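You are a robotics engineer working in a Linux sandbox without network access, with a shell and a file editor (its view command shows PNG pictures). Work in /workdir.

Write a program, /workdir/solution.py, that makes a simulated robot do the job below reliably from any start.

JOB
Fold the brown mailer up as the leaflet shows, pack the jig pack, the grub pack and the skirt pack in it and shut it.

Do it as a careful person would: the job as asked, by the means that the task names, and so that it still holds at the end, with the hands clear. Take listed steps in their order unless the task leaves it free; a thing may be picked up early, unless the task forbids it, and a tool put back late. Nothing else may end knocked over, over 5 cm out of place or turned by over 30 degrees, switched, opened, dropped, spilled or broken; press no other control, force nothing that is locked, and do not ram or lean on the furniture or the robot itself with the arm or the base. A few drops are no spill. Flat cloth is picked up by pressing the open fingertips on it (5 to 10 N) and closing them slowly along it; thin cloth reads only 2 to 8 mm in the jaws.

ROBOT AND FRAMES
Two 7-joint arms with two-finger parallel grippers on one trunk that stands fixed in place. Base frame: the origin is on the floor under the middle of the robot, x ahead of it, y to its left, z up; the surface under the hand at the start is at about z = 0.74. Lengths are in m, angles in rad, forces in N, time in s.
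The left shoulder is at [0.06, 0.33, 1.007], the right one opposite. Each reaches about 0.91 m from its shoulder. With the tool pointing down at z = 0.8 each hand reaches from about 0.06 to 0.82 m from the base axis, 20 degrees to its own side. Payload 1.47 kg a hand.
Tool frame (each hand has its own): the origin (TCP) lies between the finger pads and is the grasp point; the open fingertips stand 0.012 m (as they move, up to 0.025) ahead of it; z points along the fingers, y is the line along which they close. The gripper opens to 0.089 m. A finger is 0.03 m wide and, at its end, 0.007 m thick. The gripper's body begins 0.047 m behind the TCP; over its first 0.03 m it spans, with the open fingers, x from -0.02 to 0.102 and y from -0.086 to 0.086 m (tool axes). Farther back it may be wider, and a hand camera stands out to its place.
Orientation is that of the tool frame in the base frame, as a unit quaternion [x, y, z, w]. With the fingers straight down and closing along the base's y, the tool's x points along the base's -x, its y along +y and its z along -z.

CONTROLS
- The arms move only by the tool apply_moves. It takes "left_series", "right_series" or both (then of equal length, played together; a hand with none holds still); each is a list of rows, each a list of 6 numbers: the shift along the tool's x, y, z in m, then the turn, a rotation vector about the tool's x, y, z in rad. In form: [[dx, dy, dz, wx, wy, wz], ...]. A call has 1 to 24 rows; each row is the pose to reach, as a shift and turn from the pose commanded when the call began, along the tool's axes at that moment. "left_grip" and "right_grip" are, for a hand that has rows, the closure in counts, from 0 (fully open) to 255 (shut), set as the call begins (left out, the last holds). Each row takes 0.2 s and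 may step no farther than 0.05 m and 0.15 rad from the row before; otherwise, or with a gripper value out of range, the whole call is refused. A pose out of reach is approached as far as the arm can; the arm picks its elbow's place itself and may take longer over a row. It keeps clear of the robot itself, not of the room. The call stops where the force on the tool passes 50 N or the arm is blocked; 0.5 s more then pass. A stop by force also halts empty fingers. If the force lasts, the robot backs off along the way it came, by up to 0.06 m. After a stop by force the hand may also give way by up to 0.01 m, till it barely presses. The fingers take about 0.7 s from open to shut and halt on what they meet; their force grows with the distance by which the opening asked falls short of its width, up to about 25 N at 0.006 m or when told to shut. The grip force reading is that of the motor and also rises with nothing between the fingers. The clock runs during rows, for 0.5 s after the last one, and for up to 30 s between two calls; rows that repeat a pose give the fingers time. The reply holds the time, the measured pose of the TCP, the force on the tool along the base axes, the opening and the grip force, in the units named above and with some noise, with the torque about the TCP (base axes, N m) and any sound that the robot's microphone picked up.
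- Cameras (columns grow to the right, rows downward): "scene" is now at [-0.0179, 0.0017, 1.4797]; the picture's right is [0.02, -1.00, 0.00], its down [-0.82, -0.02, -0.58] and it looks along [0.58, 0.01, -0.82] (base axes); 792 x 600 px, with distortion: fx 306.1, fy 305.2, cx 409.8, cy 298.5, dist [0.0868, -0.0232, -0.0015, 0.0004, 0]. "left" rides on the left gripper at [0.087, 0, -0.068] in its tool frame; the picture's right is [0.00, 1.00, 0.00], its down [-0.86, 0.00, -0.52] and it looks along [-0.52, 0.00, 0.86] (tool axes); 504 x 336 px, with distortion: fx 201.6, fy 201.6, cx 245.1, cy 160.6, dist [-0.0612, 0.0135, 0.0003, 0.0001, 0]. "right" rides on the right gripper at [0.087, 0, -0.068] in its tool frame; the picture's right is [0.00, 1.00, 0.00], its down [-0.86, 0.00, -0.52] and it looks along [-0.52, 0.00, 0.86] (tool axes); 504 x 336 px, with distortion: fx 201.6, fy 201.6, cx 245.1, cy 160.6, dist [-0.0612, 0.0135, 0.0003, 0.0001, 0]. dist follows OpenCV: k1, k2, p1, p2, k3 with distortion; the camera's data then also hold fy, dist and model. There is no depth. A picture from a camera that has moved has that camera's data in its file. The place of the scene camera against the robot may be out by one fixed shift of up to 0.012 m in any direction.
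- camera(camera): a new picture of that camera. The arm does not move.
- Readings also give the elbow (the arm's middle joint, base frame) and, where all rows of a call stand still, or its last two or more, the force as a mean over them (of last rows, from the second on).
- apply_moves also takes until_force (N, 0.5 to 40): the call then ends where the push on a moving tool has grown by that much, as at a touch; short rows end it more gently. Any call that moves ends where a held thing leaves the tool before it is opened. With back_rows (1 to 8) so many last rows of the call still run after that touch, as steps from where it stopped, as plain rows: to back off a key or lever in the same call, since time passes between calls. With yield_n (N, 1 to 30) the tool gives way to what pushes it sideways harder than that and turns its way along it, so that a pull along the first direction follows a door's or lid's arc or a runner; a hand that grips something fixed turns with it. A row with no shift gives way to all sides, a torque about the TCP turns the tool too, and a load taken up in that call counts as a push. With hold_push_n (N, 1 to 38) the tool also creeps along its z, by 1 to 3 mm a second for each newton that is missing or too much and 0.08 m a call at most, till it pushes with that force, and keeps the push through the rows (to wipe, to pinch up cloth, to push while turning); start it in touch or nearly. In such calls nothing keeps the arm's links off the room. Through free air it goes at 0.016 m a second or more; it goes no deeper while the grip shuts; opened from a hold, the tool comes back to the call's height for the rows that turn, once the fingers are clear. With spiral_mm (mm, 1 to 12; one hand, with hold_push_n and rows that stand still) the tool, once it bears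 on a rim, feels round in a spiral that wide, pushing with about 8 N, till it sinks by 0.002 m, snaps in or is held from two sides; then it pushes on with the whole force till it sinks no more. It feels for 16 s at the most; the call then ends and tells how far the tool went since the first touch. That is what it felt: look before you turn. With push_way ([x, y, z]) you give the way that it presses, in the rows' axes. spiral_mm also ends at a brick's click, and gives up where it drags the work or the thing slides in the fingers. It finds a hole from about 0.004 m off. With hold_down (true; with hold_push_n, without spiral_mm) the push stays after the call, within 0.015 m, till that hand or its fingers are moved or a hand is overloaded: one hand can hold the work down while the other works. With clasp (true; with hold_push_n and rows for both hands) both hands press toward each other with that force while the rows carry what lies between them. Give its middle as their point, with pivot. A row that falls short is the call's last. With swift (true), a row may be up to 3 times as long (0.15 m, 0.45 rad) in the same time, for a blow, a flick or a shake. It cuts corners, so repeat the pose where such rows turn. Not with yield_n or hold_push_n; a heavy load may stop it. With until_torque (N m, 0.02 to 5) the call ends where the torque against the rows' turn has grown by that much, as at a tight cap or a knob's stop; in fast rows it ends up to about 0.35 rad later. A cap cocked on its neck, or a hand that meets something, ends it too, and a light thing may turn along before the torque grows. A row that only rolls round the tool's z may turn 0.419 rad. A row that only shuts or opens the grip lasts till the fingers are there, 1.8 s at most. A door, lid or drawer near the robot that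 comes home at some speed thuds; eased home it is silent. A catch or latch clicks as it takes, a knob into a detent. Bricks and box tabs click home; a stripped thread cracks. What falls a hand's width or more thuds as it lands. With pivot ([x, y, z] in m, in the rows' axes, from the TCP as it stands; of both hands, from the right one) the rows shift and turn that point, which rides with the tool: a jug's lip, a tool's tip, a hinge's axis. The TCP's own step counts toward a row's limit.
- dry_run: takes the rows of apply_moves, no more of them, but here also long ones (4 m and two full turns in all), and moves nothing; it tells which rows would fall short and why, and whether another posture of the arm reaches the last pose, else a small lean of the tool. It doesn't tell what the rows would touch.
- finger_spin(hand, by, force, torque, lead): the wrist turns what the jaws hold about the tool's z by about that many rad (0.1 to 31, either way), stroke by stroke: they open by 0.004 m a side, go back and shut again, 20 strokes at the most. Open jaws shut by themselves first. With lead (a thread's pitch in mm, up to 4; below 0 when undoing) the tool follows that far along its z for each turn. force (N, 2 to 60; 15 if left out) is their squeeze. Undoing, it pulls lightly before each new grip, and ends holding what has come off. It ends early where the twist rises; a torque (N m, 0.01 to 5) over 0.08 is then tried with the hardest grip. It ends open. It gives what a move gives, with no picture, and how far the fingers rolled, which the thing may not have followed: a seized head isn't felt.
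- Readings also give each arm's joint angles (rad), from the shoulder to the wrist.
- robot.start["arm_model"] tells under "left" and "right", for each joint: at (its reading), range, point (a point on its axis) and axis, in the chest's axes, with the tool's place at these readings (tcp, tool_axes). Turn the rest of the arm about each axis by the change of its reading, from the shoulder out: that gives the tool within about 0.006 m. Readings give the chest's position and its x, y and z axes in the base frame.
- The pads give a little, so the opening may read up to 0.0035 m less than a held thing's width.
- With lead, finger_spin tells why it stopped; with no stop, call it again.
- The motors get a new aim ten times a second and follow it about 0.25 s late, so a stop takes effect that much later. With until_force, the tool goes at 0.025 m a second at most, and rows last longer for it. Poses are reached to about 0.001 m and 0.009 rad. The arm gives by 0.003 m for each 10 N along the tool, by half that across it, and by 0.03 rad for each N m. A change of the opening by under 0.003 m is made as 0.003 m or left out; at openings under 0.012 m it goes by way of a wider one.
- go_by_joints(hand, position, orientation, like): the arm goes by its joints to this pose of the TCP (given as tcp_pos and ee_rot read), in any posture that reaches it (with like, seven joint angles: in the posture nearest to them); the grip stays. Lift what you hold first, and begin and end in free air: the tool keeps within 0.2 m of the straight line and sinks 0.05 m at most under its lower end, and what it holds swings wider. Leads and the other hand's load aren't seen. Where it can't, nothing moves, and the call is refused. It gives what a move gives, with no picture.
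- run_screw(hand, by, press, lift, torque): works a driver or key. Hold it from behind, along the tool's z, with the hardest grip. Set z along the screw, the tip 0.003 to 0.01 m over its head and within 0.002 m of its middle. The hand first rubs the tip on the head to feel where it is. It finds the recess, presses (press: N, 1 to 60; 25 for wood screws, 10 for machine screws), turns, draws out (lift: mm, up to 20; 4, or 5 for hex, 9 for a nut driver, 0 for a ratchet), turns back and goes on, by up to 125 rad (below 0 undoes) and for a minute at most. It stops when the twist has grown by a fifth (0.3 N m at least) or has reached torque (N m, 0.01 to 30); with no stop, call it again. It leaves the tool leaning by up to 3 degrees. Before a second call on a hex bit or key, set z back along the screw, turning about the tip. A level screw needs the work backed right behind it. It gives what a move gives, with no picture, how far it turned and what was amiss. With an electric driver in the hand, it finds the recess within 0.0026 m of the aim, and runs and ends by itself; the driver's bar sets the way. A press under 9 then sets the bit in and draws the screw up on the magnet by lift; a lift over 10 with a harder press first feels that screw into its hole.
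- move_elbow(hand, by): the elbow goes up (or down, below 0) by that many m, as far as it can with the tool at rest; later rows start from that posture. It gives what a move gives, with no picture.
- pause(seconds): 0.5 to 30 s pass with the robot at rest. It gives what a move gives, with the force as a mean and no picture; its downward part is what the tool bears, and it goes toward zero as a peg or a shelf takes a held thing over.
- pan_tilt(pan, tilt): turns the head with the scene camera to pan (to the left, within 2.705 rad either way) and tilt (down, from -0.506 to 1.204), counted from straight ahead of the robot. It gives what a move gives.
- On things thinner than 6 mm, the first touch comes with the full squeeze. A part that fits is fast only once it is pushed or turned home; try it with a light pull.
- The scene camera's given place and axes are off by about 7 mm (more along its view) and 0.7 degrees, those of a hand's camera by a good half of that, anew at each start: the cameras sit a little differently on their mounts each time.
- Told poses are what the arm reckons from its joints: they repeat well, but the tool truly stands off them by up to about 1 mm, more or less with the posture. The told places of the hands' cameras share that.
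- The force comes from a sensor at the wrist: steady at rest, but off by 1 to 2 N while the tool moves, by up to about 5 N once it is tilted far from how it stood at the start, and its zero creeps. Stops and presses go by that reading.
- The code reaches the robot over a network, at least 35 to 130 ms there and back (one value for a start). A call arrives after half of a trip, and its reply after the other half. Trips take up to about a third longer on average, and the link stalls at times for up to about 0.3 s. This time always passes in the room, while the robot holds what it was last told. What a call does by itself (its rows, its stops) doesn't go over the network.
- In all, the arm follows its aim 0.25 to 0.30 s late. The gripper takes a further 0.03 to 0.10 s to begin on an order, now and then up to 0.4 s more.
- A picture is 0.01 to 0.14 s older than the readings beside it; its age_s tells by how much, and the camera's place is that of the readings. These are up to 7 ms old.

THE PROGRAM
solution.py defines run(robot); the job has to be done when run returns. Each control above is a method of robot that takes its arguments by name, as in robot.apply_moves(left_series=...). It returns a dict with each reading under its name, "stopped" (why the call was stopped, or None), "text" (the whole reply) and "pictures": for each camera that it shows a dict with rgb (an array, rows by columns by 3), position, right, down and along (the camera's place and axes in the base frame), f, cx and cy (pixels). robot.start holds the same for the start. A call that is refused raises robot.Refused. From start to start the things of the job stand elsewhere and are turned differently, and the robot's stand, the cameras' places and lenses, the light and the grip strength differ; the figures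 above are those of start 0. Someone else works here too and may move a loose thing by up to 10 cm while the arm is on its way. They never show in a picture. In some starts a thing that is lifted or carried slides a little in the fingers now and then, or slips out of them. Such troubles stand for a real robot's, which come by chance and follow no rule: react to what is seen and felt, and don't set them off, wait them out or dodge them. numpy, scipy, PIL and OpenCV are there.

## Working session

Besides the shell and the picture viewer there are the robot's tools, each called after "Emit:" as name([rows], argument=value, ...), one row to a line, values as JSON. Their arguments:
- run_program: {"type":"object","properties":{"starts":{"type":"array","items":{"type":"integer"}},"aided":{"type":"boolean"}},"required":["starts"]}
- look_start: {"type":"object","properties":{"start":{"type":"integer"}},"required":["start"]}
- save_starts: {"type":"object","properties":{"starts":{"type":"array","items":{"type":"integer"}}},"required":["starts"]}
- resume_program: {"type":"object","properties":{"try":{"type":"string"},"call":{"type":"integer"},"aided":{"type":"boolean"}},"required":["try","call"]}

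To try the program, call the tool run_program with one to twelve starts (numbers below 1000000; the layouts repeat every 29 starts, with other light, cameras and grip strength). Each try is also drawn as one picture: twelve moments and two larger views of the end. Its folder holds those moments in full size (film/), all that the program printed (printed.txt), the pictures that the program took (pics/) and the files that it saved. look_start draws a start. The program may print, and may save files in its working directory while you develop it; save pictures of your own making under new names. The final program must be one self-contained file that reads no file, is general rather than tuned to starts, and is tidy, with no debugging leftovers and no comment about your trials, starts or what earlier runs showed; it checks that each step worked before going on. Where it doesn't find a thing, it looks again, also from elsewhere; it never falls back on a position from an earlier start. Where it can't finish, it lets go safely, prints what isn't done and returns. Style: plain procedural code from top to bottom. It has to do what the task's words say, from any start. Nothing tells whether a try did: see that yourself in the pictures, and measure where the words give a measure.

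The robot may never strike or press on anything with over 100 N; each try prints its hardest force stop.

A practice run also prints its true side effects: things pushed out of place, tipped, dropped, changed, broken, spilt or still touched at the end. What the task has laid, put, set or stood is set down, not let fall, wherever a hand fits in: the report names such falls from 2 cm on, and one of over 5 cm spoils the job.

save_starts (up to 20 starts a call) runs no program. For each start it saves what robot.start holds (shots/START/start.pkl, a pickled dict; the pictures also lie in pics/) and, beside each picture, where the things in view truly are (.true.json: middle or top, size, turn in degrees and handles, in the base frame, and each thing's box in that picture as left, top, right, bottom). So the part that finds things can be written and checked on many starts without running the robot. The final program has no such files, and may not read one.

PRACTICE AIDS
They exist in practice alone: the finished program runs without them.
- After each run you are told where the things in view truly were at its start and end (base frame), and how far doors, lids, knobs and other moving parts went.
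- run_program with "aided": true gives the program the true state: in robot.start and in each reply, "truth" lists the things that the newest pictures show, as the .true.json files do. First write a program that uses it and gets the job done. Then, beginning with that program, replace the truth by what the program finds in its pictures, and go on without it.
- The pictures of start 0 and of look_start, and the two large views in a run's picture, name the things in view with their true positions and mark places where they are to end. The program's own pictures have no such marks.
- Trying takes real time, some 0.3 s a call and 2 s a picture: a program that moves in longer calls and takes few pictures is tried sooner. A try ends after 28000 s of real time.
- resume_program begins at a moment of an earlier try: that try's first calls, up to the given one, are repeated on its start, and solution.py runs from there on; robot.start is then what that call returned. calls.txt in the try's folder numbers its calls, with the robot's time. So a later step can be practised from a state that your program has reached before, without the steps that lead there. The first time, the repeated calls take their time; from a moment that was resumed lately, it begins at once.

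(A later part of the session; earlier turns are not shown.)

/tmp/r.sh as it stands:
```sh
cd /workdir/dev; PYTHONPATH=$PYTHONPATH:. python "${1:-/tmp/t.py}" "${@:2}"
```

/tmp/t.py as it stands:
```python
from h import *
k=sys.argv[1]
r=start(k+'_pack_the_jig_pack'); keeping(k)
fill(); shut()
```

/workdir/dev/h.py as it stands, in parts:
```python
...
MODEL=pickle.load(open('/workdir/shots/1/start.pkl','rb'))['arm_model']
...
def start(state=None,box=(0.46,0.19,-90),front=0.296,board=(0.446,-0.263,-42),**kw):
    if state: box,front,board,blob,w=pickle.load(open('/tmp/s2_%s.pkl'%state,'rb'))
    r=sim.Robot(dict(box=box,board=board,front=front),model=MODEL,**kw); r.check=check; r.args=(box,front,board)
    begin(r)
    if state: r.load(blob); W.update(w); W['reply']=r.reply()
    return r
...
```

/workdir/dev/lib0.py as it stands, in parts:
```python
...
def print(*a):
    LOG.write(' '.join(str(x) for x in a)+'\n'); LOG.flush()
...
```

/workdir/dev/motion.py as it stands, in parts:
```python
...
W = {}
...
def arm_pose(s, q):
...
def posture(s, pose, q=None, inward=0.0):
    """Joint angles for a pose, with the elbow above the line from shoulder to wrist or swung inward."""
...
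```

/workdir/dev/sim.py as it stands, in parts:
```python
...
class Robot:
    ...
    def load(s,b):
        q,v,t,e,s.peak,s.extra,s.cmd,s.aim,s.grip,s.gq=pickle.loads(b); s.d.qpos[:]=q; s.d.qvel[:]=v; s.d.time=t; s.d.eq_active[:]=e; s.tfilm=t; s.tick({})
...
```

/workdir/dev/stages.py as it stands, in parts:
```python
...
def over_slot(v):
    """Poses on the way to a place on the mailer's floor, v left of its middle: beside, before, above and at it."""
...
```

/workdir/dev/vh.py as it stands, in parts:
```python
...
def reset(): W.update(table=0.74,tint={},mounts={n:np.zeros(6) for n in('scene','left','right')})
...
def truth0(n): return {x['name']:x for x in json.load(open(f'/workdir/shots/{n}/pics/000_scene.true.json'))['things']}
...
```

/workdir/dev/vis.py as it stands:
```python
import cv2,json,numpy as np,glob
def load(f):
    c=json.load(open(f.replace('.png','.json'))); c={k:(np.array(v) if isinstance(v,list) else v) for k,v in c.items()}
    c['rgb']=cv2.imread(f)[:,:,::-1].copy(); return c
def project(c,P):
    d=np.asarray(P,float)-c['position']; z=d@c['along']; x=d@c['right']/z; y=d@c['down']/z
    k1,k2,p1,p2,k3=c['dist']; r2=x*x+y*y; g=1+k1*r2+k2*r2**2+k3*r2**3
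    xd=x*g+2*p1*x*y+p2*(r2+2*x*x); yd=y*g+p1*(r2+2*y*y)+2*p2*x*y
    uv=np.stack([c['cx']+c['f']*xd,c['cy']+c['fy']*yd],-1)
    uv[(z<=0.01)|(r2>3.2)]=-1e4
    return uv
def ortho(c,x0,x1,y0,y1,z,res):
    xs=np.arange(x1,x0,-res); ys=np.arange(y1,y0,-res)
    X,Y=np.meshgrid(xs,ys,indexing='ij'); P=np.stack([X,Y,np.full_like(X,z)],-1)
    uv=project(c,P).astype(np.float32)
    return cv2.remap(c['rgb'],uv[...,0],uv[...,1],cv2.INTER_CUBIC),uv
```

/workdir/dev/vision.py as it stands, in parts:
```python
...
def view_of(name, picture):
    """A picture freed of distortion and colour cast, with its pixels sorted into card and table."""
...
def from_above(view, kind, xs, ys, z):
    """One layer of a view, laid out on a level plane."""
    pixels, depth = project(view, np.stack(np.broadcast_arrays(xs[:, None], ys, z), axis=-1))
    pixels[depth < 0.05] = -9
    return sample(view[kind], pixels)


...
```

```bash
cd /workdir; for n in 5; do echo "== $n"; awk '/DONE fold the right ears/{f=1} f' runs/048_start$n/log.txt | grep -v "fit \|unmoved" | cut -c1-190 | head -90; done
```

```text
== 5
290.5 #187 DONE fold the right ears in 
300.8 #194 gripped [-0.34 -0.05  0.25] 0.0028 bro(0.431,0.25,0.742,0,0) FW=81 elbowL[0.07 0.37 1.3 ]
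305.8 #197 carried [-0.7 -1.3  4. ] 0.0028 FW=90
306.9 #201 seen [-0.2, -0.0, 0.0]  
311.2 #203 rolled [-0.3 -0.2  0.5] bro(0.431,0.251,0.764,0,10) LOW=5 FW=83
313.5 #204 under [ 0.19 -0.43 -0.04] bro(0.431,0.251,0.765,0,10) ROW=-2
315.7 #205 level [ 0.32 -0.58 -0.84] [-0.8  0.1  3.9] bro(0.431,0.25,0.742,0,0) RIW=4 RWT=5 LOW=1 ROW=10 FW=90
319.0 #206 wall up [ 0.3 -0.6 -1.2] bro(0.432,0.25,0.741,0,0) RIW=6 RWT=6 ROW=86 RBE=88 elbowR[ 0.06 -0.16  1.25]
320.9 #207 wall free [ 0.4  0.2 -0.8] bro(0.431,0.25,0.741,0,0) RIW=1 RWT=1 ROW=39 RBE=86 elbowR[ 0.09 -0.29  1.3 ]
325.4 #209 wall up [ 0.4 -1.  -0.6] err [-0.5 -0.3 -0.1] 0.4 0.0696 bro(0.432,0.25,0.741,0,0) RIW=4 RWT=4 ROW=84 RBE=88
328.6 #210 over [-1.  -0.5  6.5] err [-1.2  2.9  4.6] 1.0 0.072 bro(0.432,0.251,0.741,1,0) RIW=74 RWT=36 ROW=90 RBE=94 elbowR[ 0.14 -0.14  1.22]
330.2 #211 down 30 [-0.4 -1.4  7. ] err [0.4 1.4 5. ] 0.5 0.0552 bro(0.433,0.251,0.741,1,0) RIW=87 RWT=32 ROW=89 RBE=90
331.5 #212 down 45 [-1.4 -0.1 12.7] err [0.6 2.9 8.3] 0.3 0.0524 RIW=98 RWT=26
332.9 #213 down 60 [-1.4  4.6 20.8] err [ 0.7  5.5 15.5] 0.9 0.0512 RIW=104 RWT=23
335.1 #214 down 68 [ 6.1  8.9 19. ] err [ 3.7  5.3 14.3] 1.0 0.0592 bro(0.43,0.247,0.742,0,0) RIW=106 BW=76
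336.9 #215 squeeze [ 4.4 17.5 14. ] err [ 0.8 10.2 12.8] 1.4 0.0596 bro(0.428,0.242,0.741,-1,0) RIW=108 RWT=24
338.7 #216 rise [ 3.6 16.   8.8] err [-0.1  8.9  8.5] 1.1 0.0592 bro(0.427,0.242,0.741,-1,0) RIW=109 RWT=25 BW=77
340.5 #217 rise [ 2.1 14.5  3.8] err [-1.2  8.1  4.7] 1.1 0.0584 bro(0.427,0.241,0.741,-1,0) RWT=27
342.8 #218 rise [ 1.  12.  11.8] err [-0.4  8.1 10.1] 1.2 0.058 RIW=110 RWT=30 BW=78
345.0 #219 rise [ 0.1 11.3  3. ] err [-2.2  7.1  3.9] 0.9 0.0556 bro(0.427,0.241,0.741,-2,0) RIW=111 RWT=32
347.2 #220 rise [-0.9  9.2 10.8] err [-1.2  6.6  8.8] 0.8 0.0552 RWT=36 BW=79
350.0 #221 rise [0.4 9.8 0. ] err [-2.4  5.5  2. ] 0.8 0.0517 bro(0.427,0.241,0.741,-1,0) RIW=113 RWT=41 BW=80
354.8 #223 eased [ 0.9  1.2 -0.2] err [-2.7  7.3  7.7] 1.2 0.0433 bro(0.428,0.246,0.742,-1,0) RIW=119 RWT=51 ROW=90 RFE=90 BW=82
365.7 #228 steadied [ 0.1 -0.1  2.5] err [-3.2  8.5  8. ] 0.9 0.0379 bro(0.427,0.251,0.744,0,1) RWT=60 BW=83 lid=11 TF=3
367.1 #229 closed [ 0.  -0.   2.6] err [-3.2  8.5  8. ] 0.9 0.0379 bro(0.427,0.25,0.744,0,1)
368.7 #230 press [ 1.5  6.6 16.2] err [ 0.7  5.1 11.2] 0.5 0.0412 bro(0.426,0.247,0.744,1,2)
370.1 #231 press [ 2.8  5.1 14. ] err [ 2.1  3.7 10.5] 0.4 0.0428 bro(0.425,0.245,0.745,1,2) lid=10
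371.6 #232 press [ 1.8  2.2 18.2] err [ 2.4  3.2 12.6] 0.4 0.0433 bro(0.424,0.245,0.745,1,2)
373.0 #233 press [ 0.3  0.  24.1] err [ 2.6  3.  16. ] 0.3 0.0435 RIW=115 RWT=65 BW=88 lid=4 TF=2
   NOTE #234 heard : click, click
374.4 #234 press [-0.7 -1.8 27.4] err [ 2.5  2.4 18.5] 0.3 0.044 bro(0.424,0.245,0.746,1,2) RIW=100 RWT=80 lid=3
376.6 #235 unloaded [-0.07 -0.13 -0.81] err [ 0.1 -0.9 -1. ] 0.1 0.0435 bro(0.422,0.241,0.749,1,2) BW=89 lid=2
377.9 #236 opened [-0.12 -0.24 -0.78] err [ 0.1 -0.8 -0.7] 0.1 0.0435 
379.1 #237 side bro(0.383,0.24,0.852,1,1)
   NOTE #238 heard : thud
389.9 #244 seen [0.0, 0.5, 0.3] BW 84/89 lid 8/1 LLW 6/1 RLW 5/1 
389.9 #244 DONE fold the right side wall 
400.4 #251 gripped [-0.06  0.14  0.72] 0.0028 bro(0.389,0.226,0.745,-2,3) lid=1
405.1 #254 carried [ 0.3 -0.7  1. ] 0.0028 bro(0.432,0.149,0.742,0,0) TF=1
406.1 #258 seen [-0.1, -0.1, 0.1] RWT 83/79 
410.2 #260 rolled [-0.1 -0.3  0.8] bro(0.431,0.149,0.755,0,7)
412.4 #261 under [ 0.   -0.34  0.06] bro(0.431,0.148,0.754,0,7)
414.1 #262 level [ 0.09  0.35 -0.66] [-0.  -1.9  3.9] bro(0.432,0.149,0.742,0,0) LIW=5 LWT=5 LOW=10
417.3 #263 wall up [-0.4   0.13  0.25] LIW=6 LWT=6 LOW=86 LBE=89 elbowL[-0.05  0.28  1.28]
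419.0 #264 wall free [-0.3 -0.4 -0.4] bro(0.431,0.15,0.742,0,0) LIW=1 LWT=1 LOW=39
423.3 #266 wall up [-0.08  0.21 -0.25] err [-0.5  0.5 -0.4] 0.1 0.0696 bro(0.431,0.149,0.742,0,0) LIW=3 LWT=4 LOW=84 elbowL[0.08 0.35 1.3 ]
426.5 #267 over [-0.1  0.5  2.5] err [-0.3  0.1  0.1] 0.4 0.07 bro(0.432,0.148,0.741,0,0) LIW=10 LWT=98 LOW=90
428.1 #268 down 30 [-0.4 -0.2  2.4] err [-0.6 -0.4  0.2] 0.2 0.0512 bro(0.432,0.149,0.742,0,0) LIW=18
430.3 #269 down 45 [-1.  -0.7  2.8] err [ 0.5 -0.4 -0.4] 0.3 0.0444 LIW=33
431.8 #270 down 60 [-0.3 -1.3  2.5] err [ 0.   0.3 -0.3] 0.2 0.0379 bro(0.432,0.15,0.742,0,0) LIW=47
433.4 #271 down 68 [-0.4 -1.9  1.1] err [ 0.2  0.1 -0.4] 0.3 0.0351 LIW=57 elbowL[0.06 0.19 1.27]
435.2 #272 squeeze [-1.8 -4.8  8.4] err [ 1.1 -2.9  2.4] 1.2 0.0209 bro(0.432,0.15,0.741,0,0) LIW=86 LWT=82
437.1 #273 rise [0.65 0.1  0.65] err [-0.   0.9 -0.9] 0.2 0.0092 bro(0.432,0.149,0.742,0,0) LIW=109 LWT=71
439.3 #275 eased [-0.11 -0.13 -0.04] err [-0.2  0.1  0.3] 0.2 0.0153 bro(0.432,0.15,0.742,0,0) LIW=100 LWT=79
451.5 #280 steadied [-0.35 -0.66  0.1 ] err [-0.   0.1  0.2] 0.2 0.0153 bro(0.43,0.148,0.741,0,0) lid=3
453.2 #281 closed [-0.3  -0.66  0.15] err [-0.   0.1  0.2] 0.2 0.0104 
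   NOTE #282 heard : click, click
454.8 #282 press [-2.7 -1.   9.9] err [-0.   0.3  2. ] 0.2 0.0104 bro(0.429,0.149,0.741,-1,0) LIW=98 LWT=82
456.2 #283 unloaded [-0.42 -0.27 -0.87] err [-0.5  0.6 -0.5] 0.1 0.0108 bro(0.429,0.149,0.743,-1,1)
457.6 #284 opened [-0.07 -0.07 -0.44] err [-0.1  0.5 -0.4] 0.1 0.0308 bro(0.429,0.149,0.741,-1,0)
459.5 #285 side bro(0.429,0.148,0.741,-1,0) lid=2
470.1 #292 seen [-0.4, 0.7, -0.3] LBE 80/90 LWT 73/82 RWT 83/78 
470.1 #292 DONE fold the left side wall 
481.7 #300 pack seen [ 0.5959 -0.2864  0.76  ] 54.5 
485.5 #302 pack gripped 0.0461 [-0.24  0.05 -0.42] jig(0.596,-0.286,0.76,54,0) elbowR[ 0.25 -0.27  1.23]
   NOTE #304 stopped : stopped in row 17 (right hand): the arm was blocked (forearm on something outside); the commanded pose is now the measured one
   NOTE #304 stops so far : 1
   NOTE #304 stopped in row 17 (right hand) : the arm was blocked (forearm on something outside); the commanded pose is now the measured one
492.1 #304 TROUBLE stopped in row 17 (right hand): the arm was blocked (forearm on something outside); the commanded pose is now the measured one jig(0.401,-0.127,0.889,174,16) elbowR[ 0.02 
   NOTE #305 stops so far : 1
   NOTE #306 stopped : stopped in row 3 (right hand): the arm was blocked (forearm on something outside); the commanded pose is now the measured one
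   NOTE #306 stops so far : 2
   NOTE #306 stopped in row 3 (right hand) : the arm was blocked (forearm on something outside); the commanded pose is now the measured one
   NOTE #307 stops so far : 2
   NOTE #308 stopped : stopped in row 3 (right hand): the arm was blocked (forearm on something outside); the commanded pose is now the measured one
   NOTE #308 hardest press of base, trunk or arm so far : 58 N
   NOTE #308 stops so far : 3
   NOTE #308 stopped in row 3 (right hand) : the arm was blocked (forearm on something outside); the commanded pose is now the measured one
real 1088 s
```

```bash
cd /workdir; for n in 0 2 5 9 14 15; do echo "== $n"; grep -o "^ *[0-9.]* #[0-9]* [a-zA-Z]* [a-z0-9]*\|BW=[0-9]*" runs/048_start$n/log.txt | awk '/BW=/{printf "%s %s; ", p, $0; next}{p=$1" "$3" "$4}' | cut -c1-700; echo; done;  sed -n '/raise the back wall/,/DONE fold the back wall/p' runs/048_start2/log.txt | cut -c1-170;  sed -n '/raise the back wall/,/DONE fold the back wall/p' runs/048_start0/log.txt | cut -c1-170
```

```text
== 0
112.6 level  BW=2; 128.8 holding  BW=7; 135.3 back up BW=92; 137.9 back released BW=38; 170.4 overbend 132 BW=112; 171.9 overbend 135 BW=113; 174.8 overbend 144 BW=116; 201.3 unmoved  BW=60; 210.5 carried  BW=56; 247.3 overbend 131 BW=135; 248.8 overbend 134 BW=136; 250.2 overbend 136 BW=138; 251.7 overbend 138 BW=140; 253.1 overbend 140 BW=142; 257.8 held  BW=144; 279.5 unmoved  BW=82; 283.7 gripped  BW=81; 288.7 carried  BW=77; 299.5 ear in BW=75; 350.0 ear in BW=73; 415.7 down 45 BW=74; 421.4 squeeze  BW=75; 429.7 rise  BW=76; 442.2 eased  BW=77; 459.3 closed  BW=78; 463.9 press  BW=79; 466.8 press  BW=80; 475.1 opened  BW=81; 477.8 side bro BW=74; 514.7 over  BW=75; 516.9 down 30 BW=79; 

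== 2
182.7 level  BW=2; 197.9 holding  BW=7; 204.3 back up BW=93; 206.9 back released BW=38; 234.6 back 105 BW=100; 238.8 overbend 131 BW=125; 240.2 overbend 135 BW=127; 241.6 overbend 138 BW=131; 242.9 overbend 142 BW=134; 248.6 held  BW=135; 269.7 unmoved  BW=75; 273.4 gripped  BW=73; 278.4 carried  BW=70; 288.6 ear in BW=68; 413.1 rise  BW=69; 436.8 steadied  BW=90; 457.6 side bro BW=85; 469.1 fit 484 BW=75; 479.2 gripped  BW=73; 483.8 carried  BW=71; 492.6 wall up BW=69; 497.5 down 30 BW=71; 513.5 rise  BW=72; 524.0 eased  BW=74; 534.7 steadied  BW=76; 540.9 closed  BW=85; 545.6 unloaded  BW=86; 548.9 side bro BW=84; 560.3 fit 489 BW=76; 

== 5
106.4 level  BW=2; 121.9 holding  BW=6; 128.4 back up BW=93; 131.0 back released BW=38; 164.5 overbend 132 BW=132; 165.9 overbend 134 BW=134; 167.3 overbend 136 BW=136; 168.8 overbend 139 BW=138; 170.2 overbend 141 BW=140; 171.6 overbend 143 BW=142; 176.2 held  BW=143; 197.5 unmoved  BW=82; 201.4 gripped  BW=81; 206.3 carried  BW=77; 216.8 ear in BW=73; 267.2 ear in BW=75; 306.9 fit 400 BW=74; 335.1 down 68 BW=76; 338.7 rise  BW=77; 342.8 rise  BW=78; 347.2 rise  BW=79; 350.0 rise  BW=80; 354.8 eased  BW=82; 365.7 steadied  BW=83; 373.0 press  BW=88; 376.6 unloaded  BW=89; 

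== 9
133.0 level  BW=2; 148.4 holding  BW=7; 154.8 back up BW=93; 157.4 back released BW=38; 185.6 back 105 BW=100; 189.8 overbend 131 BW=125; 191.2 overbend 134 BW=128; 192.6 overbend 138 BW=130; 194.0 overbend 142 BW=134; 199.7 held  BW=136; 221.0 unmoved  BW=75; 224.8 gripped  BW=74; 230.8 carried  BW=70; 280.7 carried  BW=69; 

== 14
135.7 level  BW=2; 151.4 holding  BW=7; 157.8 back up BW=93; 160.5 back released BW=38; 193.6 overbend 131 BW=131; 195.0 overbend 134 BW=134; 196.4 overbend 137 BW=136; 197.8 overbend 139 BW=138; 199.2 overbend 141 BW=140; 200.6 overbend 143 BW=142; 205.2 held  BW=143; 227.7 unmoved  BW=82; 231.6 gripped  BW=80; 237.6 carried  BW=77; 248.3 ear in BW=75; 288.8 fit 388 BW=74; 298.4 ear in BW=75; 332.7 gripped  BW=74; 365.6 down 68 BW=75; 375.5 rise  BW=76; 398.6 steadied  BW=85; 406.4 press  BW=86; 418.7 side bro BW=78; 445.0 carried  BW=76; 457.4 down 30 BW=80; 460.6 down 60 BW=82; 

== 15
135.8 level  BW=2; 152.6 holding  BW=7; 159.0 back up BW=93; 161.6 back released BW=38; 193.7 overbend 131 BW=134; 195.1 overbend 133 BW=136; 196.5 overbend 136 BW=138; 197.9 overbend 138 BW=139; 199.3 overbend 140 BW=141; 203.8 held  BW=143; 225.0 unmoved  BW=81; 228.9 gripped  BW=80; 233.7 carried  BW=76; 244.1 ear in BW=74; 293.4 ear in BW=71; 341.4 level  BW=72; 360.3 down 68 BW=73; 367.9 rise  BW=74; 382.7 eased  BW=75; 393.1 steadied  BW=87; 403.8 unloaded  BW=88; 412.9 side bro BW=82; 451.1 gripped  BW=81; 455.9 carried  BW=78; 468.3 down 30 BW=81; 471.9 down 60 BW=82; 491.4 fit 617 BW=81; 

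217.8 #161 DONE raise the back wall 
220.7 #166 unmoved [0. 0. 0.] 
234.6 #172 back 105 [0.58 0.07 0.26] bro(0.455,0.164,0.742,18,0) BW=100 RWT=-0 RIW=0 lid=7
238.8 #173 overbend 131.5 [1.3 0.6 2.1] bro(0.453,0.163,0.741,19,0) BW=125 lid=1
240.2 #174 overbend 135.2 [0.7 0.5 2.8] BW=127
241.6 #175 overbend 138.8 [1.  0.5 3.4] BW=131
242.9 #176 overbend 142.8 [0.6 0.3 4.1] BW=134
244.1 #177 overbend 143.6 [0.9 0.4 5.6] 
248.6 #178 held LBE=-1 BW=135 RBE=-1
252.6 #179 back wall bro(0.447,0.161,0.741,20,0) elbowL[0.23 0.45 1.22]
263.0 #188 fit 668 621 0.001 elbowL[0.08 0.33 1.3 ]
263.0 #188 seen [-1.8, 0.0, -0.2]  
263.0 #188 DONE fold the back wall 
149.3 #97 DONE raise the back wall 
152.5 #102 unmoved [0. 0. 0.] 
166.1 #107 back 105 [-0.17  0.73  0.24] bro(0.441,0.158,0.742,22,0) RWT=-0 lid=7
170.4 #108 overbend 132.1 [0.6 0.5 1.5] bro(0.437,0.157,0.741,23,0) BW=112 lid=6
171.9 #109 overbend 135.9 [0.4 1.  1.2] bro(0.436,0.156,0.742,23,0) BW=113
173.3 #110 overbend 139.1 [0.4 0.9 1.9] bro(0.436,0.156,0.741,23,0)
174.8 #111 overbend 144.2 [-0.1  1.2  1.5] BW=116 lid=4
179.4 #112 held 
183.5 #113 back wall bro(0.43,0.153,0.741,25,0) lid=1 elbowL[0.23 0.44 1.23]
194.0 #122 fit 603 568 0.001 bro(0.429,0.153,0.741,25,0) RIW=0 elbowL[0.08 0.33 1.3 ]
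194.0 #122 seen [1.7, 1.3, -0.2]  
194.0 #122 NOT DONE fold the back wall 
```

```bash
cd /workdir; sed -n '1,/DONE fold the right ears/p' runs/048_start14/log.txt | cut -c1-190; for n in 0 2 5 9 15; do echo == $n; grep "seen\|TROUB\|NOT\b\|NOTE" runs/048_start$n/log.txt | head -18 | cut -c1-130; done
```

```text
 17.1 #11 seen [1.0, -0.6, -0.4]  bro(0.602,0.224,0.741,-54,0) jig(0.506,-0.274,0.76,-84,0) gru(0.585,-0.261,0.76,-81,0) ski(0.664,-0.248,0.76,-77,0) ord(0.585,-0.261,0.746,-81,0) elbowL[0.0
 17.1 #11 fit 241 239 0.002 
 17.1 #11 fit 128 124 0.0 
 17.1 #11 fit 251 243 0.001 
 17.1 #11 fit 213 209 0.001 
 17.1 #11 fit 210 206 0.0 
 22.8 #16 unmoved [0. 0. 0.] elbowL[0.32 0.36 1.15] elbowR[ 0.19 -0.16  1.21]
 27.5 #19 touch {1: array([ 0.    ,  0.    , -0.0002]), -1: array([0.    , 0.    , 0.0008])} 
 34.9 #22 slid [ 2.9 -0.9  5.7] [-0.14  0.14 -0.02] {1: 1, -1: -1} bro(0.529,0.206,0.742,-5,0)
 42.9 #30 fit 711 683 0.001 bro(0.528,0.207,0.742,-5,0) elbowL[0.08 0.34 1.3 ] elbowR[ 0.12 -0.3   1.3 ]
 42.9 #30 seen [1.5, -0.8, 0.2]  
 47.0 #35 unmoved [0. 0. 0.] elbowL[0.24 0.34 1.25] elbowR[ 0.26 -0.24  1.21]
 51.8 #38 touch {1: array([0.    , 0.    , 0.0001]), -1: array([0.    , 0.    , 0.0007])} 
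 55.6 #40 slid [ 0.48 -0.47 -0.04] [-0.26 -0.1  -0.01] {1: 1, -1: 1} bro(0.451,0.193,0.741,0,0)
 63.6 #48 fit 588 567 0.0 elbowL[0.08 0.34 1.3 ] elbowR[ 0.12 -0.3   1.3 ]
 63.6 #48 seen [1.5, -0.5, 0.1]  
 67.7 #53 unmoved [0. 0. 0.] 
 82.4 #59 front 25 [-2.  -0.4 -2. ] bro(0.452,0.193,0.742,0,0) FW=24 elbowR[ 0.1  -0.17  1.26]
 86.2 #60 overbend 135.2 [-3.  -2.1  3.6] bro(0.453,0.193,0.741,0,0) FW=135 RFE=-1 LFE=-1
 87.6 #61 overbend 138.7 [-2.4 -3.4  7.1] FW=138 RFE=-6 LFE=-6
 89.0 #62 overbend 141.0 [-1.8 -3.7  9.5] FW=140 RFE=-11 LFE=-11
 90.4 #63 overbend 143.6 [-1.8 -3.5 11.9] FW=143 RFE=-17 LFE=-17
 95.0 #64 held RFE=-19 LFE=-19
 97.4 #65 front wall FW=84 RFE=-7 LFE=-7
106.1 #74 fit 675 647 0.0 bro(0.452,0.193,0.741,0,0) elbowR[ 0.12 -0.3   1.3 ]
106.1 #74 seen [1.7, -0.7, 0.5]  
106.1 #74 DONE fold the front wall 
112.6 #79 unmoved [0. 0. 0.] 
116.5 #81 gripped [-0.11 -0.03  0.32] 0.0028 bro(0.454,0.193,0.742,1,0) FW=78
122.7 #85 carried [0.9 1.1 3.1] 0.0028 bro(0.461,0.17,0.742,20,0) FW=90
123.8 #89 fit 442 425 0.001 
123.8 #89 seen [1.0, -0.2, -0.1]  
132.1 #92 tilted [0.7 1.2 1.1] bro(0.461,0.166,0.79,20,13) FW=86 ROW=3 RWT=1 elbowL[0.3  0.46 1.12]
135.7 #94 level [ 0.66 -0.08 -0.43] [0.8 0.4 2.1] bro(0.461,0.17,0.748,19,5) FW=95 ROW=1 BW=2 lid=2
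145.9 #102 unmoved [0. 0. 0.] bro(0.46,0.168,0.747,19,5) FW=84 RLW=1
151.4 #105 holding [ 1.4  0.  -0.5] bro(0.46,0.168,0.741,19,0) BW=7 lid=5
157.8 #107 back up [ 1.6 -0.5  0.3] [ 1.4 -0.6 12.9] bro(0.463,0.167,0.741,17,0) TF=1 BW=93 lid=8 elbowL[0.08 0.32 1.3 ]
160.5 #108 back released BW=38 lid=0 elbowL[0.27 0.46 1.17]
171.3 #117 fit 624 597 0.001 elbowL[0.08 0.33 1.3 ]
171.3 #117 seen [1.3, 0.2, -0.1]  
171.3 #117 DONE raise the back wall 
175.1 #122 unmoved [0. 0. 0.] 
189.4 #128 back 105 [0.09 0.55 0.88] bro(0.46,0.167,0.741,18,0) RWT=-0 lid=7
193.6 #129 overbend 131.4 [ 1.1 -0.4  2.5] bro(0.459,0.166,0.741,18,0) BW=131 lid=1
195.0 #130 overbend 134.8 [0.3 0.5 3.3] BW=134
196.4 #131 overbend 137.0 [0.9 0.4 5.5] RBE=-2 BW=136 LBE=-2
197.8 #132 overbend 139.7 [1.1 1.2 7.8] RBE=-4 BW=138 LBE=-4
199.2 #133 overbend 141.7 [ 1.2  1.2 10.4] RBE=-7 BW=140 LBE=-7
200.6 #134 overbend 143.8 [ 1.3  1.1 13.4] RBE=-11 BW=142 LBE=-11
205.2 #135 held RBE=-15 BW=143 LBE=-15
209.6 #136 back wall bro(0.45,0.163,0.741,20,0) RBE=-0 LBE=-0 elbowL[0.22 0.45 1.23]
220.8 #145 fit 571 540 0.004 elbowL[0.08 0.33 1.3 ]
220.8 #145 seen [1.3, -0.4, 0.1]  
220.8 #145 DONE fold the back wall 
227.7 #150 unmoved [0. 0. 0.] BW=82
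231.6 #152 gripped [-0.16  0.05  0.26] 0.0028 bro(0.451,0.163,0.742,20,0) FW=80 BW=80
237.6 #156 carried [0.  1.2 4.3] 0.0028 bro(0.46,0.191,0.742,0,0) FW=90 BW=77
238.7 #160 fit 386 364 0.001 bro(0.46,0.19,0.742,0,0)
238.7 #160 seen [0.7, -0.7, -0.2]  
248.3 #163 ear in [ 0.2  -0.01  0.2 ] bro(0.461,0.19,0.741,0,0) BW=75 LBE=157 elbowL[0.23 0.39 1.24]
250.3 #164 ear bro(0.46,0.19,0.741,0,0) LBE=87
256.7 #166 ear in [ 1.5 -0.  -0.3] bro(0.459,0.191,0.741,0,0) LFE=161
259.5 #167 ear bro(0.46,0.191,0.742,0,0) LFE=90
272.6 #177 fit 576 525 0.002 bro(0.459,0.19,0.741,0,0) FW=85 elbowL[0.08 0.33 1.3 ]
272.6 #177 seen [1.3, -0.5, -0.1] LFE 86/90 
272.6 #177 DONE fold the left ears in 
279.0 #182 unmoved [0. 0. 0.] 
282.9 #184 gripped [-0.32  0.32  0.42] 0.0028 bro(0.46,0.191,0.742,0,0) FW=81
287.7 #187 carried [ 0.9 -1.4  1.4] 0.0028 bro(0.46,0.252,0.742,0,0) FW=90
288.8 #191 fit 388 355 0.006 bro(0.46,0.252,0.741,0,0) BW=74
288.8 #191 seen [0.5, -1.5, 0.1] LFE 86/90 
298.4 #194 ear in [0.3 1.9 0.8] RBE=156 BW=75 elbowR[ 0.25 -0.19  1.19]
300.4 #195 ear bro(0.46,0.251,0.741,0,0) RBE=86
306.9 #197 ear in [1.6 2.1 0.6] bro(0.46,0.252,0.741,0,0) RFE=161
309.6 #198 ear bro(0.46,0.251,0.741,0,0) RFE=90
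322.4 #208 fit 617 579 0.004 FW=85 elbowR[ 0.12 -0.3   1.3 ]
322.4 #208 seen [1.0, -0.5, 0.1] LFE 85/90 
322.4 #208 DONE fold the right ears in 
== 0
 17.5 #11 seen [1.3, 0.6, 0.1]  bro(0.48,0.195,0.741,-17,0) jig(0.478,-0.304,0.76,-36,0) gru(0.521,-0.237,0.76,-33,0) ski(0.565,-0
 40.6 #29 seen [2.1, 0.5, 0.1]  
 83.0 #55 seen [1.5, 1.2, -0.1]  
100.3 #69 seen [1.4, 1.0, 0.3]  
149.3 #97 seen [1.4, 1.0, 0.1]  
194.0 #122 seen [1.7, 1.3, -0.2]  
194.0 #122 NOT DONE fold the back wall 
211.6 #136 seen [1.3, 0.3, 0.3]  
225.5 #147 seen [1.0, 0.7, 0.1]  
272.3 #174 seen [1.0, 1.0, -0.5]  
289.8 #188 seen [0.9, 0.5, 0.3]  
323.0 #205 seen [1.8, 0.7, 0.2]  
340.1 #219 seen [0.6, 1.1, 0.1]  
373.7 #236 seen [1.6, 0.7, 0.1]  
390.4 #250 seen [1.4, 0.5, -0.1]  
   NOTE #286 stopped : stopped in row 3 (right hand): the held thing left the tool; the commanded pose is now the measured one
   NOTE #286 stopped in row 3 (right hand) : the held thing left the tool; the commanded pose is now the measured one
488.0 #294 seen [2.0, 0.9, -0.1] RWT 40/24 RIW 98/69 
== 2
 16.6 #11 seen [-1.2, -0.5, -0.2]  bro(0.571,0.018,0.741,36,0) jig(0.603,-0.318,0.76,94,0) gru(0.523,-0.327,0.76,97,0) ski(0.444,-
 44.2 #32 seen [-0.8, -0.3, 0.2]  
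 67.9 #52 seen [-1.1, -0.2, -0.7]  
 90.1 #72 seen [-0.9, -0.1, -0.1]  
114.8 #93 seen [-0.8, 0.1, 0.1]  
155.3 #119 seen [-1.2, -0.4, -0.1]  
171.0 #133 seen [-1.5, 0.2, -0.4]  
217.8 #161 seen [-0.8, 0.4, -0.6]  
263.0 #188 seen [-1.8, 0.0, -0.2]  
279.4 #202 seen [-1.8, -0.8, -0.3]  
311.1 #219 seen [-1.2, 0.1, -0.3]  
326.9 #233 seen [-0.4, 0.4, 0.0]  
358.4 #250 seen [-0.9, 0.3, 0.1]  
374.2 #264 seen [-0.6, 0.3, 0.1]  
469.1 #305 seen [-1.4, 0.4, -0.6] RWT 62/51 RIW 94/52 
469.1 #305 NOT DONE fold the right side wall 
484.9 #319 seen [-0.8, 1.4, -0.2] RIW 94/52 
560.3 #353 seen [-1.6, 0.0, -0.3] RWT 59/48 RIW 93/52 
== 5
 16.8 #11 seen [-0.1, -0.2, 0.0]  bro(0.426,0.17,0.741,0,0) jig(0.594,-0.285,0.76,54,0) gru(0.527,-0.242,0.76,57,0) ski(0.46,-0.19
 37.3 #29 seen [0.4, -0.2, 0.1]  
 77.9 #55 seen [-0.0, -0.5, -0.4]  
 94.4 #69 seen [-0.1, 0.3, 0.0]  
143.1 #97 seen [-0.5, 0.3, -0.2]  
190.7 #125 seen [-0.3, 0.0, 0.3]  
207.4 #139 seen [0.4, -0.8, 0.2]  
241.1 #156 seen [-0.1, -0.4, -0.1]  
257.7 #170 seen [-0.8, -0.3, -0.1]  
290.5 #187 seen [-0.4, 0.6, -0.1]  
306.9 #201 seen [-0.2, -0.0, 0.0]  
   NOTE #234 heard : click, click
   NOTE #238 heard : thud
389.9 #244 seen [0.0, 0.5, 0.3] BW 84/89 lid 8/1 LLW 6/1 RLW 5/1 
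406.1 #258 seen [-0.1, -0.1, 0.1] RWT 83/79 
   NOTE #282 heard : click, click
470.1 #292 seen [-0.4, 0.7, -0.3] LBE 80/90 LWT 73/82 RWT 83/78 
481.7 #300 pack seen [ 0.5959 -0.2864  0.76  ] 54.5 
== 9
 16.9 #11 seen [0.8, -0.6, -0.4]  bro(0.573,0.24,0.741,12,0) jig(0.682,-0.175,0.76,-175,0) gru(0.694,-0.254,0.76,-172,0) ski(0.705
 39.2 #29 seen [0.6, -0.5, -0.4]  
 64.7 #52 seen [0.6, -0.4, 0.1]  
105.2 #78 seen [0.5, -0.4, -0.2]  
121.3 #92 seen [0.7, -1.0, -0.2]  
168.4 #120 seen [1.0, -0.2, 0.1]  
214.3 #147 seen [0.2, -0.7, -0.7]  
231.9 #162 seen [0.4, -2.1, 0.0]  
265.6 #179 seen [1.0, -0.9, -0.5] LFE 88/93 
281.8 #193 seen [0.3, -0.8, -0.3] LFE 88/93 
313.7 #210 seen [0.4, -0.8, -0.4] LFE 88/92 
330.6 #225 seen [0.4, -0.8, -0.6] LFE 88/92 
   NOTE #237 right hand out of reach, approached as far as the arm can : row 2 (row 2: the arm is stretched; short by 0.003 m and 
356.8 #237 TROUBLE right hand out of reach, approached as far as the arm can: row 2 (row 2: the arm is stretched; short by 0.003 m
   NOTE #242 right hand out of reach, approached as far as the arm can : row 2 (row 2: the arm is stretched; short by 0.019 m and 
== 15
 16.6 #11 seen [0.3, -0.6, 0.1]  bro(0.461,0.234,0.741,29,0) jig(0.556,-0.248,0.76,79,0) gru(0.477,-0.237,0.76,82,0) ski(0.398,-0.
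 41.0 #30 seen [0.7, -0.8, -0.1]  
 65.7 #52 seen [0.1, -1.3, 0.1]  
107.8 #78 seen [0.1, -1.5, 0.5]  
124.0 #92 seen [-0.0, -0.2, -0.1]  
173.2 #120 seen [0.4, -1.1, -0.4]  
218.2 #147 seen [-0.4, -0.8, -0.6]  
234.7 #161 seen [-0.1, -1.4, 0.2]  
268.0 #178 seen [-0.3, -0.8, -0.0]  
284.1 #192 seen [0.0, -0.5, 0.1]  
316.6 #209 seen [0.3, -0.7, 0.2]  
332.9 #223 seen [0.2, -0.9, 0.2]  
   NOTE #256 stopped : stopped in row 3 (right hand): the held thing left the tool; the commanded pose is now the measured one
   NOTE #256 stopped in row 3 (right hand) : the held thing left the tool; the commanded pose is now the measured one
431.8 #270 seen [-0.4, -0.5, -0.3] RWT 81/22 RIW 97/56 
441.6 #274 NOT DONE fold the right side wall 
456.9 #288 seen [0.5, -1.1, 0.4] RFE 91/87 RBE 34/85 
   NOTE #295 stopped : stopped in row 5 (right hand): the force on the tool passed its limit at 51 N (the readings are from after 
```

```bash
cd /workdir; tail -18 runs/048_start5/log.txt | grep -v NOTE | cut -c1-330; ls runs/048_start5/film; grep -n "^30[0-8]" runs/048_start5/calls.txt | cut -c1-200
```

```text
470.1 #292 seen [-0.4, 0.7, -0.3] LBE 80/90 LWT 73/82 RWT 83/78 
470.1 #292 DONE fold the left side wall 
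481.7 #300 pack seen [ 0.5959 -0.2864  0.76  ] 54.5 
485.5 #302 pack gripped 0.0461 [-0.24  0.05 -0.42] jig(0.596,-0.286,0.76,54,0) elbowR[ 0.25 -0.27  1.23]
492.1 #304 TROUBLE stopped in row 17 (right hand): the arm was blocked (forearm on something outside); the commanded pose is now the measured one jig(0.401,-0.127,0.889,174,16) elbowR[ 0.02 -0.36  1.3 ]
real 1088 s
00_0s.png
01_27s.png
02_58s.png
03_90s.png
04_127s.png
05_176s.png
06_207s.png
07_275s.png
08_343s.png
09_396s.png
10_452s.png
11_497s.png
300:300 481.8 s camera
301:301 483.7 s apply_moves
302:302 485.5 s apply_moves
303:303 487.3 s apply_moves
304:304 492.1 s apply_moves
305:305 493.3 s apply_moves
306:306 494.4 s apply_moves
307:307 495.6 s apply_moves
308:308 497.4 s apply_moves
```

View /workdir/runs/048_start5/film.png

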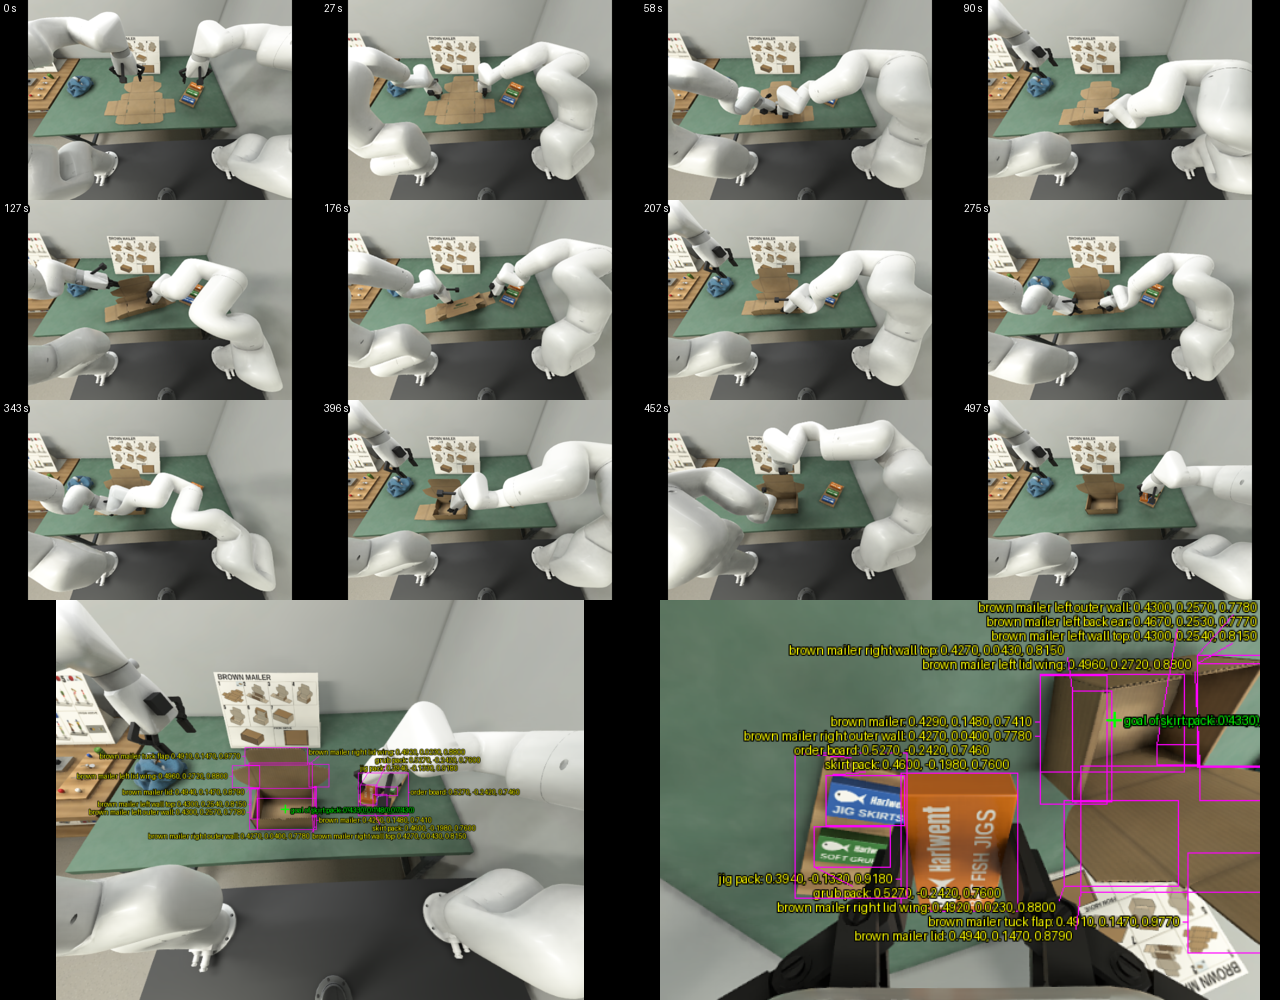

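```bash
cd /workdir/dev; cat > /tmp/t2.py <<'E'
from vh import *
import pickle
def note(*a): pass
for n in range(20):
    reset(); T=truth0(n); s=pickle.load(open(f'/workdir/shots/{n}/start.pkl','rb'))
    v=view_of('scene',s['pictures']['scene'])
    xs,ys=np.arange(0.15,1.1,0.005),np.arange(-0.9,0.0,0.005)
    g=from_above(v,'table',xs,ys,0.74)>0.5
    e=[ys[np.argmax(np.convolve(r,np.ones(6),'valid')==6)] for r in g if r.sum()>40]
    print(n,'wall %.3f %.3f'%(np.percentile(e,10),np.median(e)),'elbow',np.round(s['right_elbow'],3),np.round(s['right_joint angles'],2),[np.round(T[k+' pack']['centre'][:2],2).tolist()+[round(T[k+' pack']['yaw'])] for k in('jig','grub','skirt') if k+' pack' in T])
E
/tmp/r.sh /tmp/t2.py
```

```text
0 wall -0.470 -0.465 elbow [ 0.066 -0.36   1.303] [ 0.92 -0.23 -0.45  2.19 -0.11  1.16 -2.62] [[0.48, -0.3, -36], [0.52, -0.24, -33], [0.56, -0.17, -30]]
1 wall -0.475 -0.475 elbow [ 0.067 -0.349  1.304] [ 0.64 -0.18 -0.39  2.09 -0.08  1.22 -2.86] [[0.39, -0.32, -45], [0.45, -0.26, -42], [0.5, -0.2, -38]]
2 wall -0.595 -0.530 elbow [ 0.008 -0.445  1.276] [ 0.94 -0.58 -0.52  2.2  -0.28  1.47 -2.62] [[0.6, -0.32, 94], [0.52, -0.33, 97], [0.44, -0.34, 100]]
3 wall -0.480 -0.462 elbow [ 0.003 -0.353  1.298] [ 0.36 -0.38 -0.04  2.13 -0.01  1.4  -2.82] [[0.63, -0.32, 13], [0.61, -0.25, 17], [0.59, -0.17, 20]]
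4 wall -0.550 -0.535 elbow [ 0.024 -0.406  1.292] [ 0.87 -0.44 -0.44  2.09 -0.18  1.46 -2.66] [[0.59, -0.2, 172], [0.58, -0.28, 175], [0.57, -0.36, 178]]
5 wall -0.505 -0.505 elbow [ 0.048 -0.363  1.303] [ 0.74 -0.27 -0.3   2.2  -0.09  1.21 -2.67] [[0.59, -0.28, 54], [0.53, -0.24, 57], [0.46, -0.2, 60]]
6 wall -0.520 -0.520 elbow [-0.019 -0.405  1.284] [ 0.61 -0.54 -0.3   2.19 -0.15  1.47 -2.77] [[0.44, -0.39, 8], [0.42, -0.32, 11], [0.41, -0.24, 14]]
7 wall -0.490 -0.477 elbow [ 0.138 -0.202  1.264] [-1.76 -0.51  1.51  1.92  0.53  1.29  2.72] [[0.59, -0.33, -15], [0.6, -0.25, -12], [0.62, -0.17, -9]]
8 wall -0.500 -0.495 elbow [ 0.034 -0.363  1.302] [ 0.62 -0.31 -0.22  2.11 -0.07  1.34 -2.71] [[0.52, -0.33, 21], [0.49, -0.26, 25], [0.45, -0.19, 28]]
9 wall -0.500 -0.500 elbow [ 0.039 -0.36   1.302] [ 0.64 -0.29 -0.22  2.13 -0.07  1.3  -2.7 ] [[0.68, -0.18, -175], [0.69, -0.25, -172], [0.7, -0.33, -168]]
10 wall -0.500 -0.500 elbow [ 0.141 -0.333  1.293] [-0.51  0.12  0.78  1.88 -0.09  1.17 -2.84] [[0.55, -0.19, 98], [0.47, -0.2, 101], [0.39, -0.22, 104]]
11 wall -0.495 -0.495 elbow [ 0.06  -0.356  1.304] [ 0.66 -0.22 -0.41  2.2  -0.1   1.15 -2.84] [[0.32, -0.22, -107], [0.4, -0.24, -103], [0.48, -0.26, -100]]
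12 wall -0.490 -0.490 elbow [ 0.086 -0.352  1.303] [ 1.05 -0.16 -0.69  2.11 -0.11  1.16 -2.73] [[0.52, -0.2, -145], [0.57, -0.26, -142], [0.62, -0.32, -139]]
13 wall -0.535 -0.535 elbow [ 0.033 -0.184  1.265] [-1.11 -0.62  0.9   2.1   0.47  1.48  2.78] [[0.42, -0.22, -162], [0.45, -0.29, -159], [0.48, -0.37, -156]]
14 wall -0.500 -0.500 elbow [ 0.084 -0.35   1.303] [ 0.85 -0.14 -0.64  2.09 -0.09  1.17 -2.89] [[0.51, -0.27, -84], [0.58, -0.26, -81], [0.66, -0.25, -77]]
15 wall -0.510 -0.505 elbow [ 0.021 -0.356  1.301] [ 0.48 -0.33 -0.11  2.14 -0.04  1.34 -2.76] [[0.56, -0.25, 79], [0.48, -0.24, 82], [0.4, -0.23, 85]]
16 wall -0.485 -0.485 elbow [ 0.122 -0.316  1.298] [ 0.1   0.04  0.14  1.96 -0.    1.14 -2.9 ] [[0.48, -0.32, -35], [0.52, -0.25, -32], [0.57, -0.18, -29]]
17 wall -0.470 -0.452 elbow [-0.011 -0.359  1.295] [ 0.35 -0.44 -0.06  2.2  -0.03  1.38 -2.84] [[0.52, -0.27, -60], [0.58, -0.23, -57], [0.65, -0.18, -54]]
18 wall -0.490 -0.490 elbow [ 0.025 -0.354  1.302] [ 0.48 -0.32 -0.11  2.22 -0.04  1.24 -2.75] [[0.48, -0.32, 18], [0.45, -0.25, 21], [0.42, -0.17, 25]]
19 wall -0.485 -0.480 elbow [ 0.04  -0.358  1.303] [ 0.62 -0.28 -0.21  2.18 -0.06  1.24 -2.7 ] [[0.58, -0.33, 3], [0.57, -0.25, 6], [0.56, -0.17, 10]]
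```

```bash
cd /workdir/dev; cat > /tmp/t2.py <<'E'
from h import *
import pickle
W.update(arms=MODEL,chest=np.array([0,0,1.007]),table=0.74,box=np.array([0.429,0.148,-1]))
for n in (0,1,2,3,4,5,6,9,17,7,13,10,16):
    s=pickle.load(open(f'/workdir/shots/{n}/start.pkl','rb')); q=np.array(s['right_joint angles'])
    p,R,pts,ax=arm_pose(-1,q); print(n,pts[3].round(3),ax[3].round(2),'j3pt',pts[2].round(3))
pose=over_slot(0.056)[0]; print(pose[0])
for inw in(-0.8,-0.4,0,0.2,0.4,0.8,1.2):
    q,e=posture(-1,pose,inward=inw); p,R,pts,ax=arm_pose(-1,q); print(inw,q.round(2),round(e,4),pts[3].round(3),ax[3].round(2),pts[4].round(2))
E
/tmp/r.sh /tmp/t2.py; grep -h "leant\|blocked" -B3 ../runs/04[345]*/log.txt | cut -c1-60,150-330 | head -20
```

```text
0 [ 0.066 -0.36   1.303] [-0.46  0.88  0.1 ] j3pt [ 0.019 -0.383  1.292]
1 [ 0.068 -0.349  1.304] [-0.26  0.96  0.07] j3pt [ 0.017 -0.362  1.295]
2 [ 0.008 -0.445  1.276] [-0.45  0.85  0.27] j3pt [-0.036 -0.46   1.251]
3 [ 0.003 -0.353  1.298] [-0.32  0.95  0.01] j3pt [-0.043 -0.368  1.279]
4 [ 0.024 -0.406  1.292] [-0.44  0.88  0.18] j3pt [-0.021 -0.425  1.272]
5 [ 0.048 -0.363  1.303] [-0.43  0.9   0.08] j3pt [ 0.001 -0.383  1.289]
6 [-0.019 -0.405  1.284] [-0.34  0.93  0.15] j3pt [-0.063 -0.417  1.258]
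9 [ 0.039 -0.36   1.302] [-0.42  0.91  0.06] j3pt [-0.007 -0.38   1.288]
17 [-0.011 -0.359  1.295] [-0.29  0.96  0.03] j3pt [-0.056 -0.372  1.273]
7 [ 0.138 -0.202  1.264] [ 0.22  0.84 -0.49] j3pt [ 0.087 -0.189  1.263]
13 [ 0.033 -0.184  1.265] [ 0.28  0.85 -0.45] j3pt [-0.016 -0.178  1.246]
10 [ 0.141 -0.333  1.293] [-0.26  0.96  0.08] j3pt [ 0.091 -0.347  1.298]
16 [ 0.123 -0.316  1.298] [-0.24  0.97  0.01] j3pt [ 0.072 -0.329  1.3  ]
[ 0.3834 -0.1273  0.9113]
-0.8 [-0.34 -0.53  0.8   2.62  0.81  0.83 -3.21] 0.0 [-0.037 -0.256  1.278] [-0.35  0.86 -0.36] [ 0.28 -0.19  1.14]
-0.4 [ 0.09 -0.4   0.4   2.65  0.54  0.7  -3.02] 0.0 [-0.012 -0.316  1.295] [-0.44  0.89 -0.15] [ 0.28 -0.2   1.14]
0 [ 0.49 -0.38  0.    2.66  0.31  0.63 -2.85] 0.0 [ 0.008 -0.358  1.299] [-0.47  0.88 -0.  ] [ 0.28 -0.21  1.13]
0.2 [ 0.69 -0.39 -0.2   2.67  0.19  0.62 -2.75] 0.0 [ 0.018 -0.378  1.298] [-0.48  0.87  0.08] [ 0.28 -0.22  1.13]
0.4 [ 0.88 -0.41 -0.4   2.67  0.04  0.61 -2.65] 0.0 [ 0.029 -0.399  1.295] [-0.48  0.86  0.16] [ 0.29 -0.23  1.13]
0.8 [ 1.26 -0.53 -0.8   2.66 -0.32  0.64  3.91] 0.0 [ 0.061 -0.452  1.278] [-0.48  0.8   0.36] [ 0.3  -0.24  1.13]
1.2 [ 1.8  -1.15 -1.2   2.58 -1.09  1.1   4.46] 0.0002 [ 0.166 -0.573  1.143] [-0.44  0.29  0.85] [ 0.33 -0.26  1.12]
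407.9 #208 pack over 0.046 [-0.8  0.2 -0.7] grub(0.506, 0.12
410.6 #209 pack down 0.046 [-0.6  0.1 -0.6] grub(0.505, 0.09
415.9 #212 pack grub(0.505, 0.091, 0.751, 269.0, 0) elbowR[ 
   NOTE #213 the right forearm leant on something, up to 68 
   NOTE #213 hardest press of base, trunk or arm so far : 43
   NOTE #213 stops so far : 1
   NOTE #213 stopped in row 8 (right hand) : the arm was blo
418.9 #213 SETBACK stopped in row 8 (right hand): the arm wa3 -0.3  0.4] [-0.9 -0.4  0.5] elbowR[ 0.22 -0.36  1.25]
```

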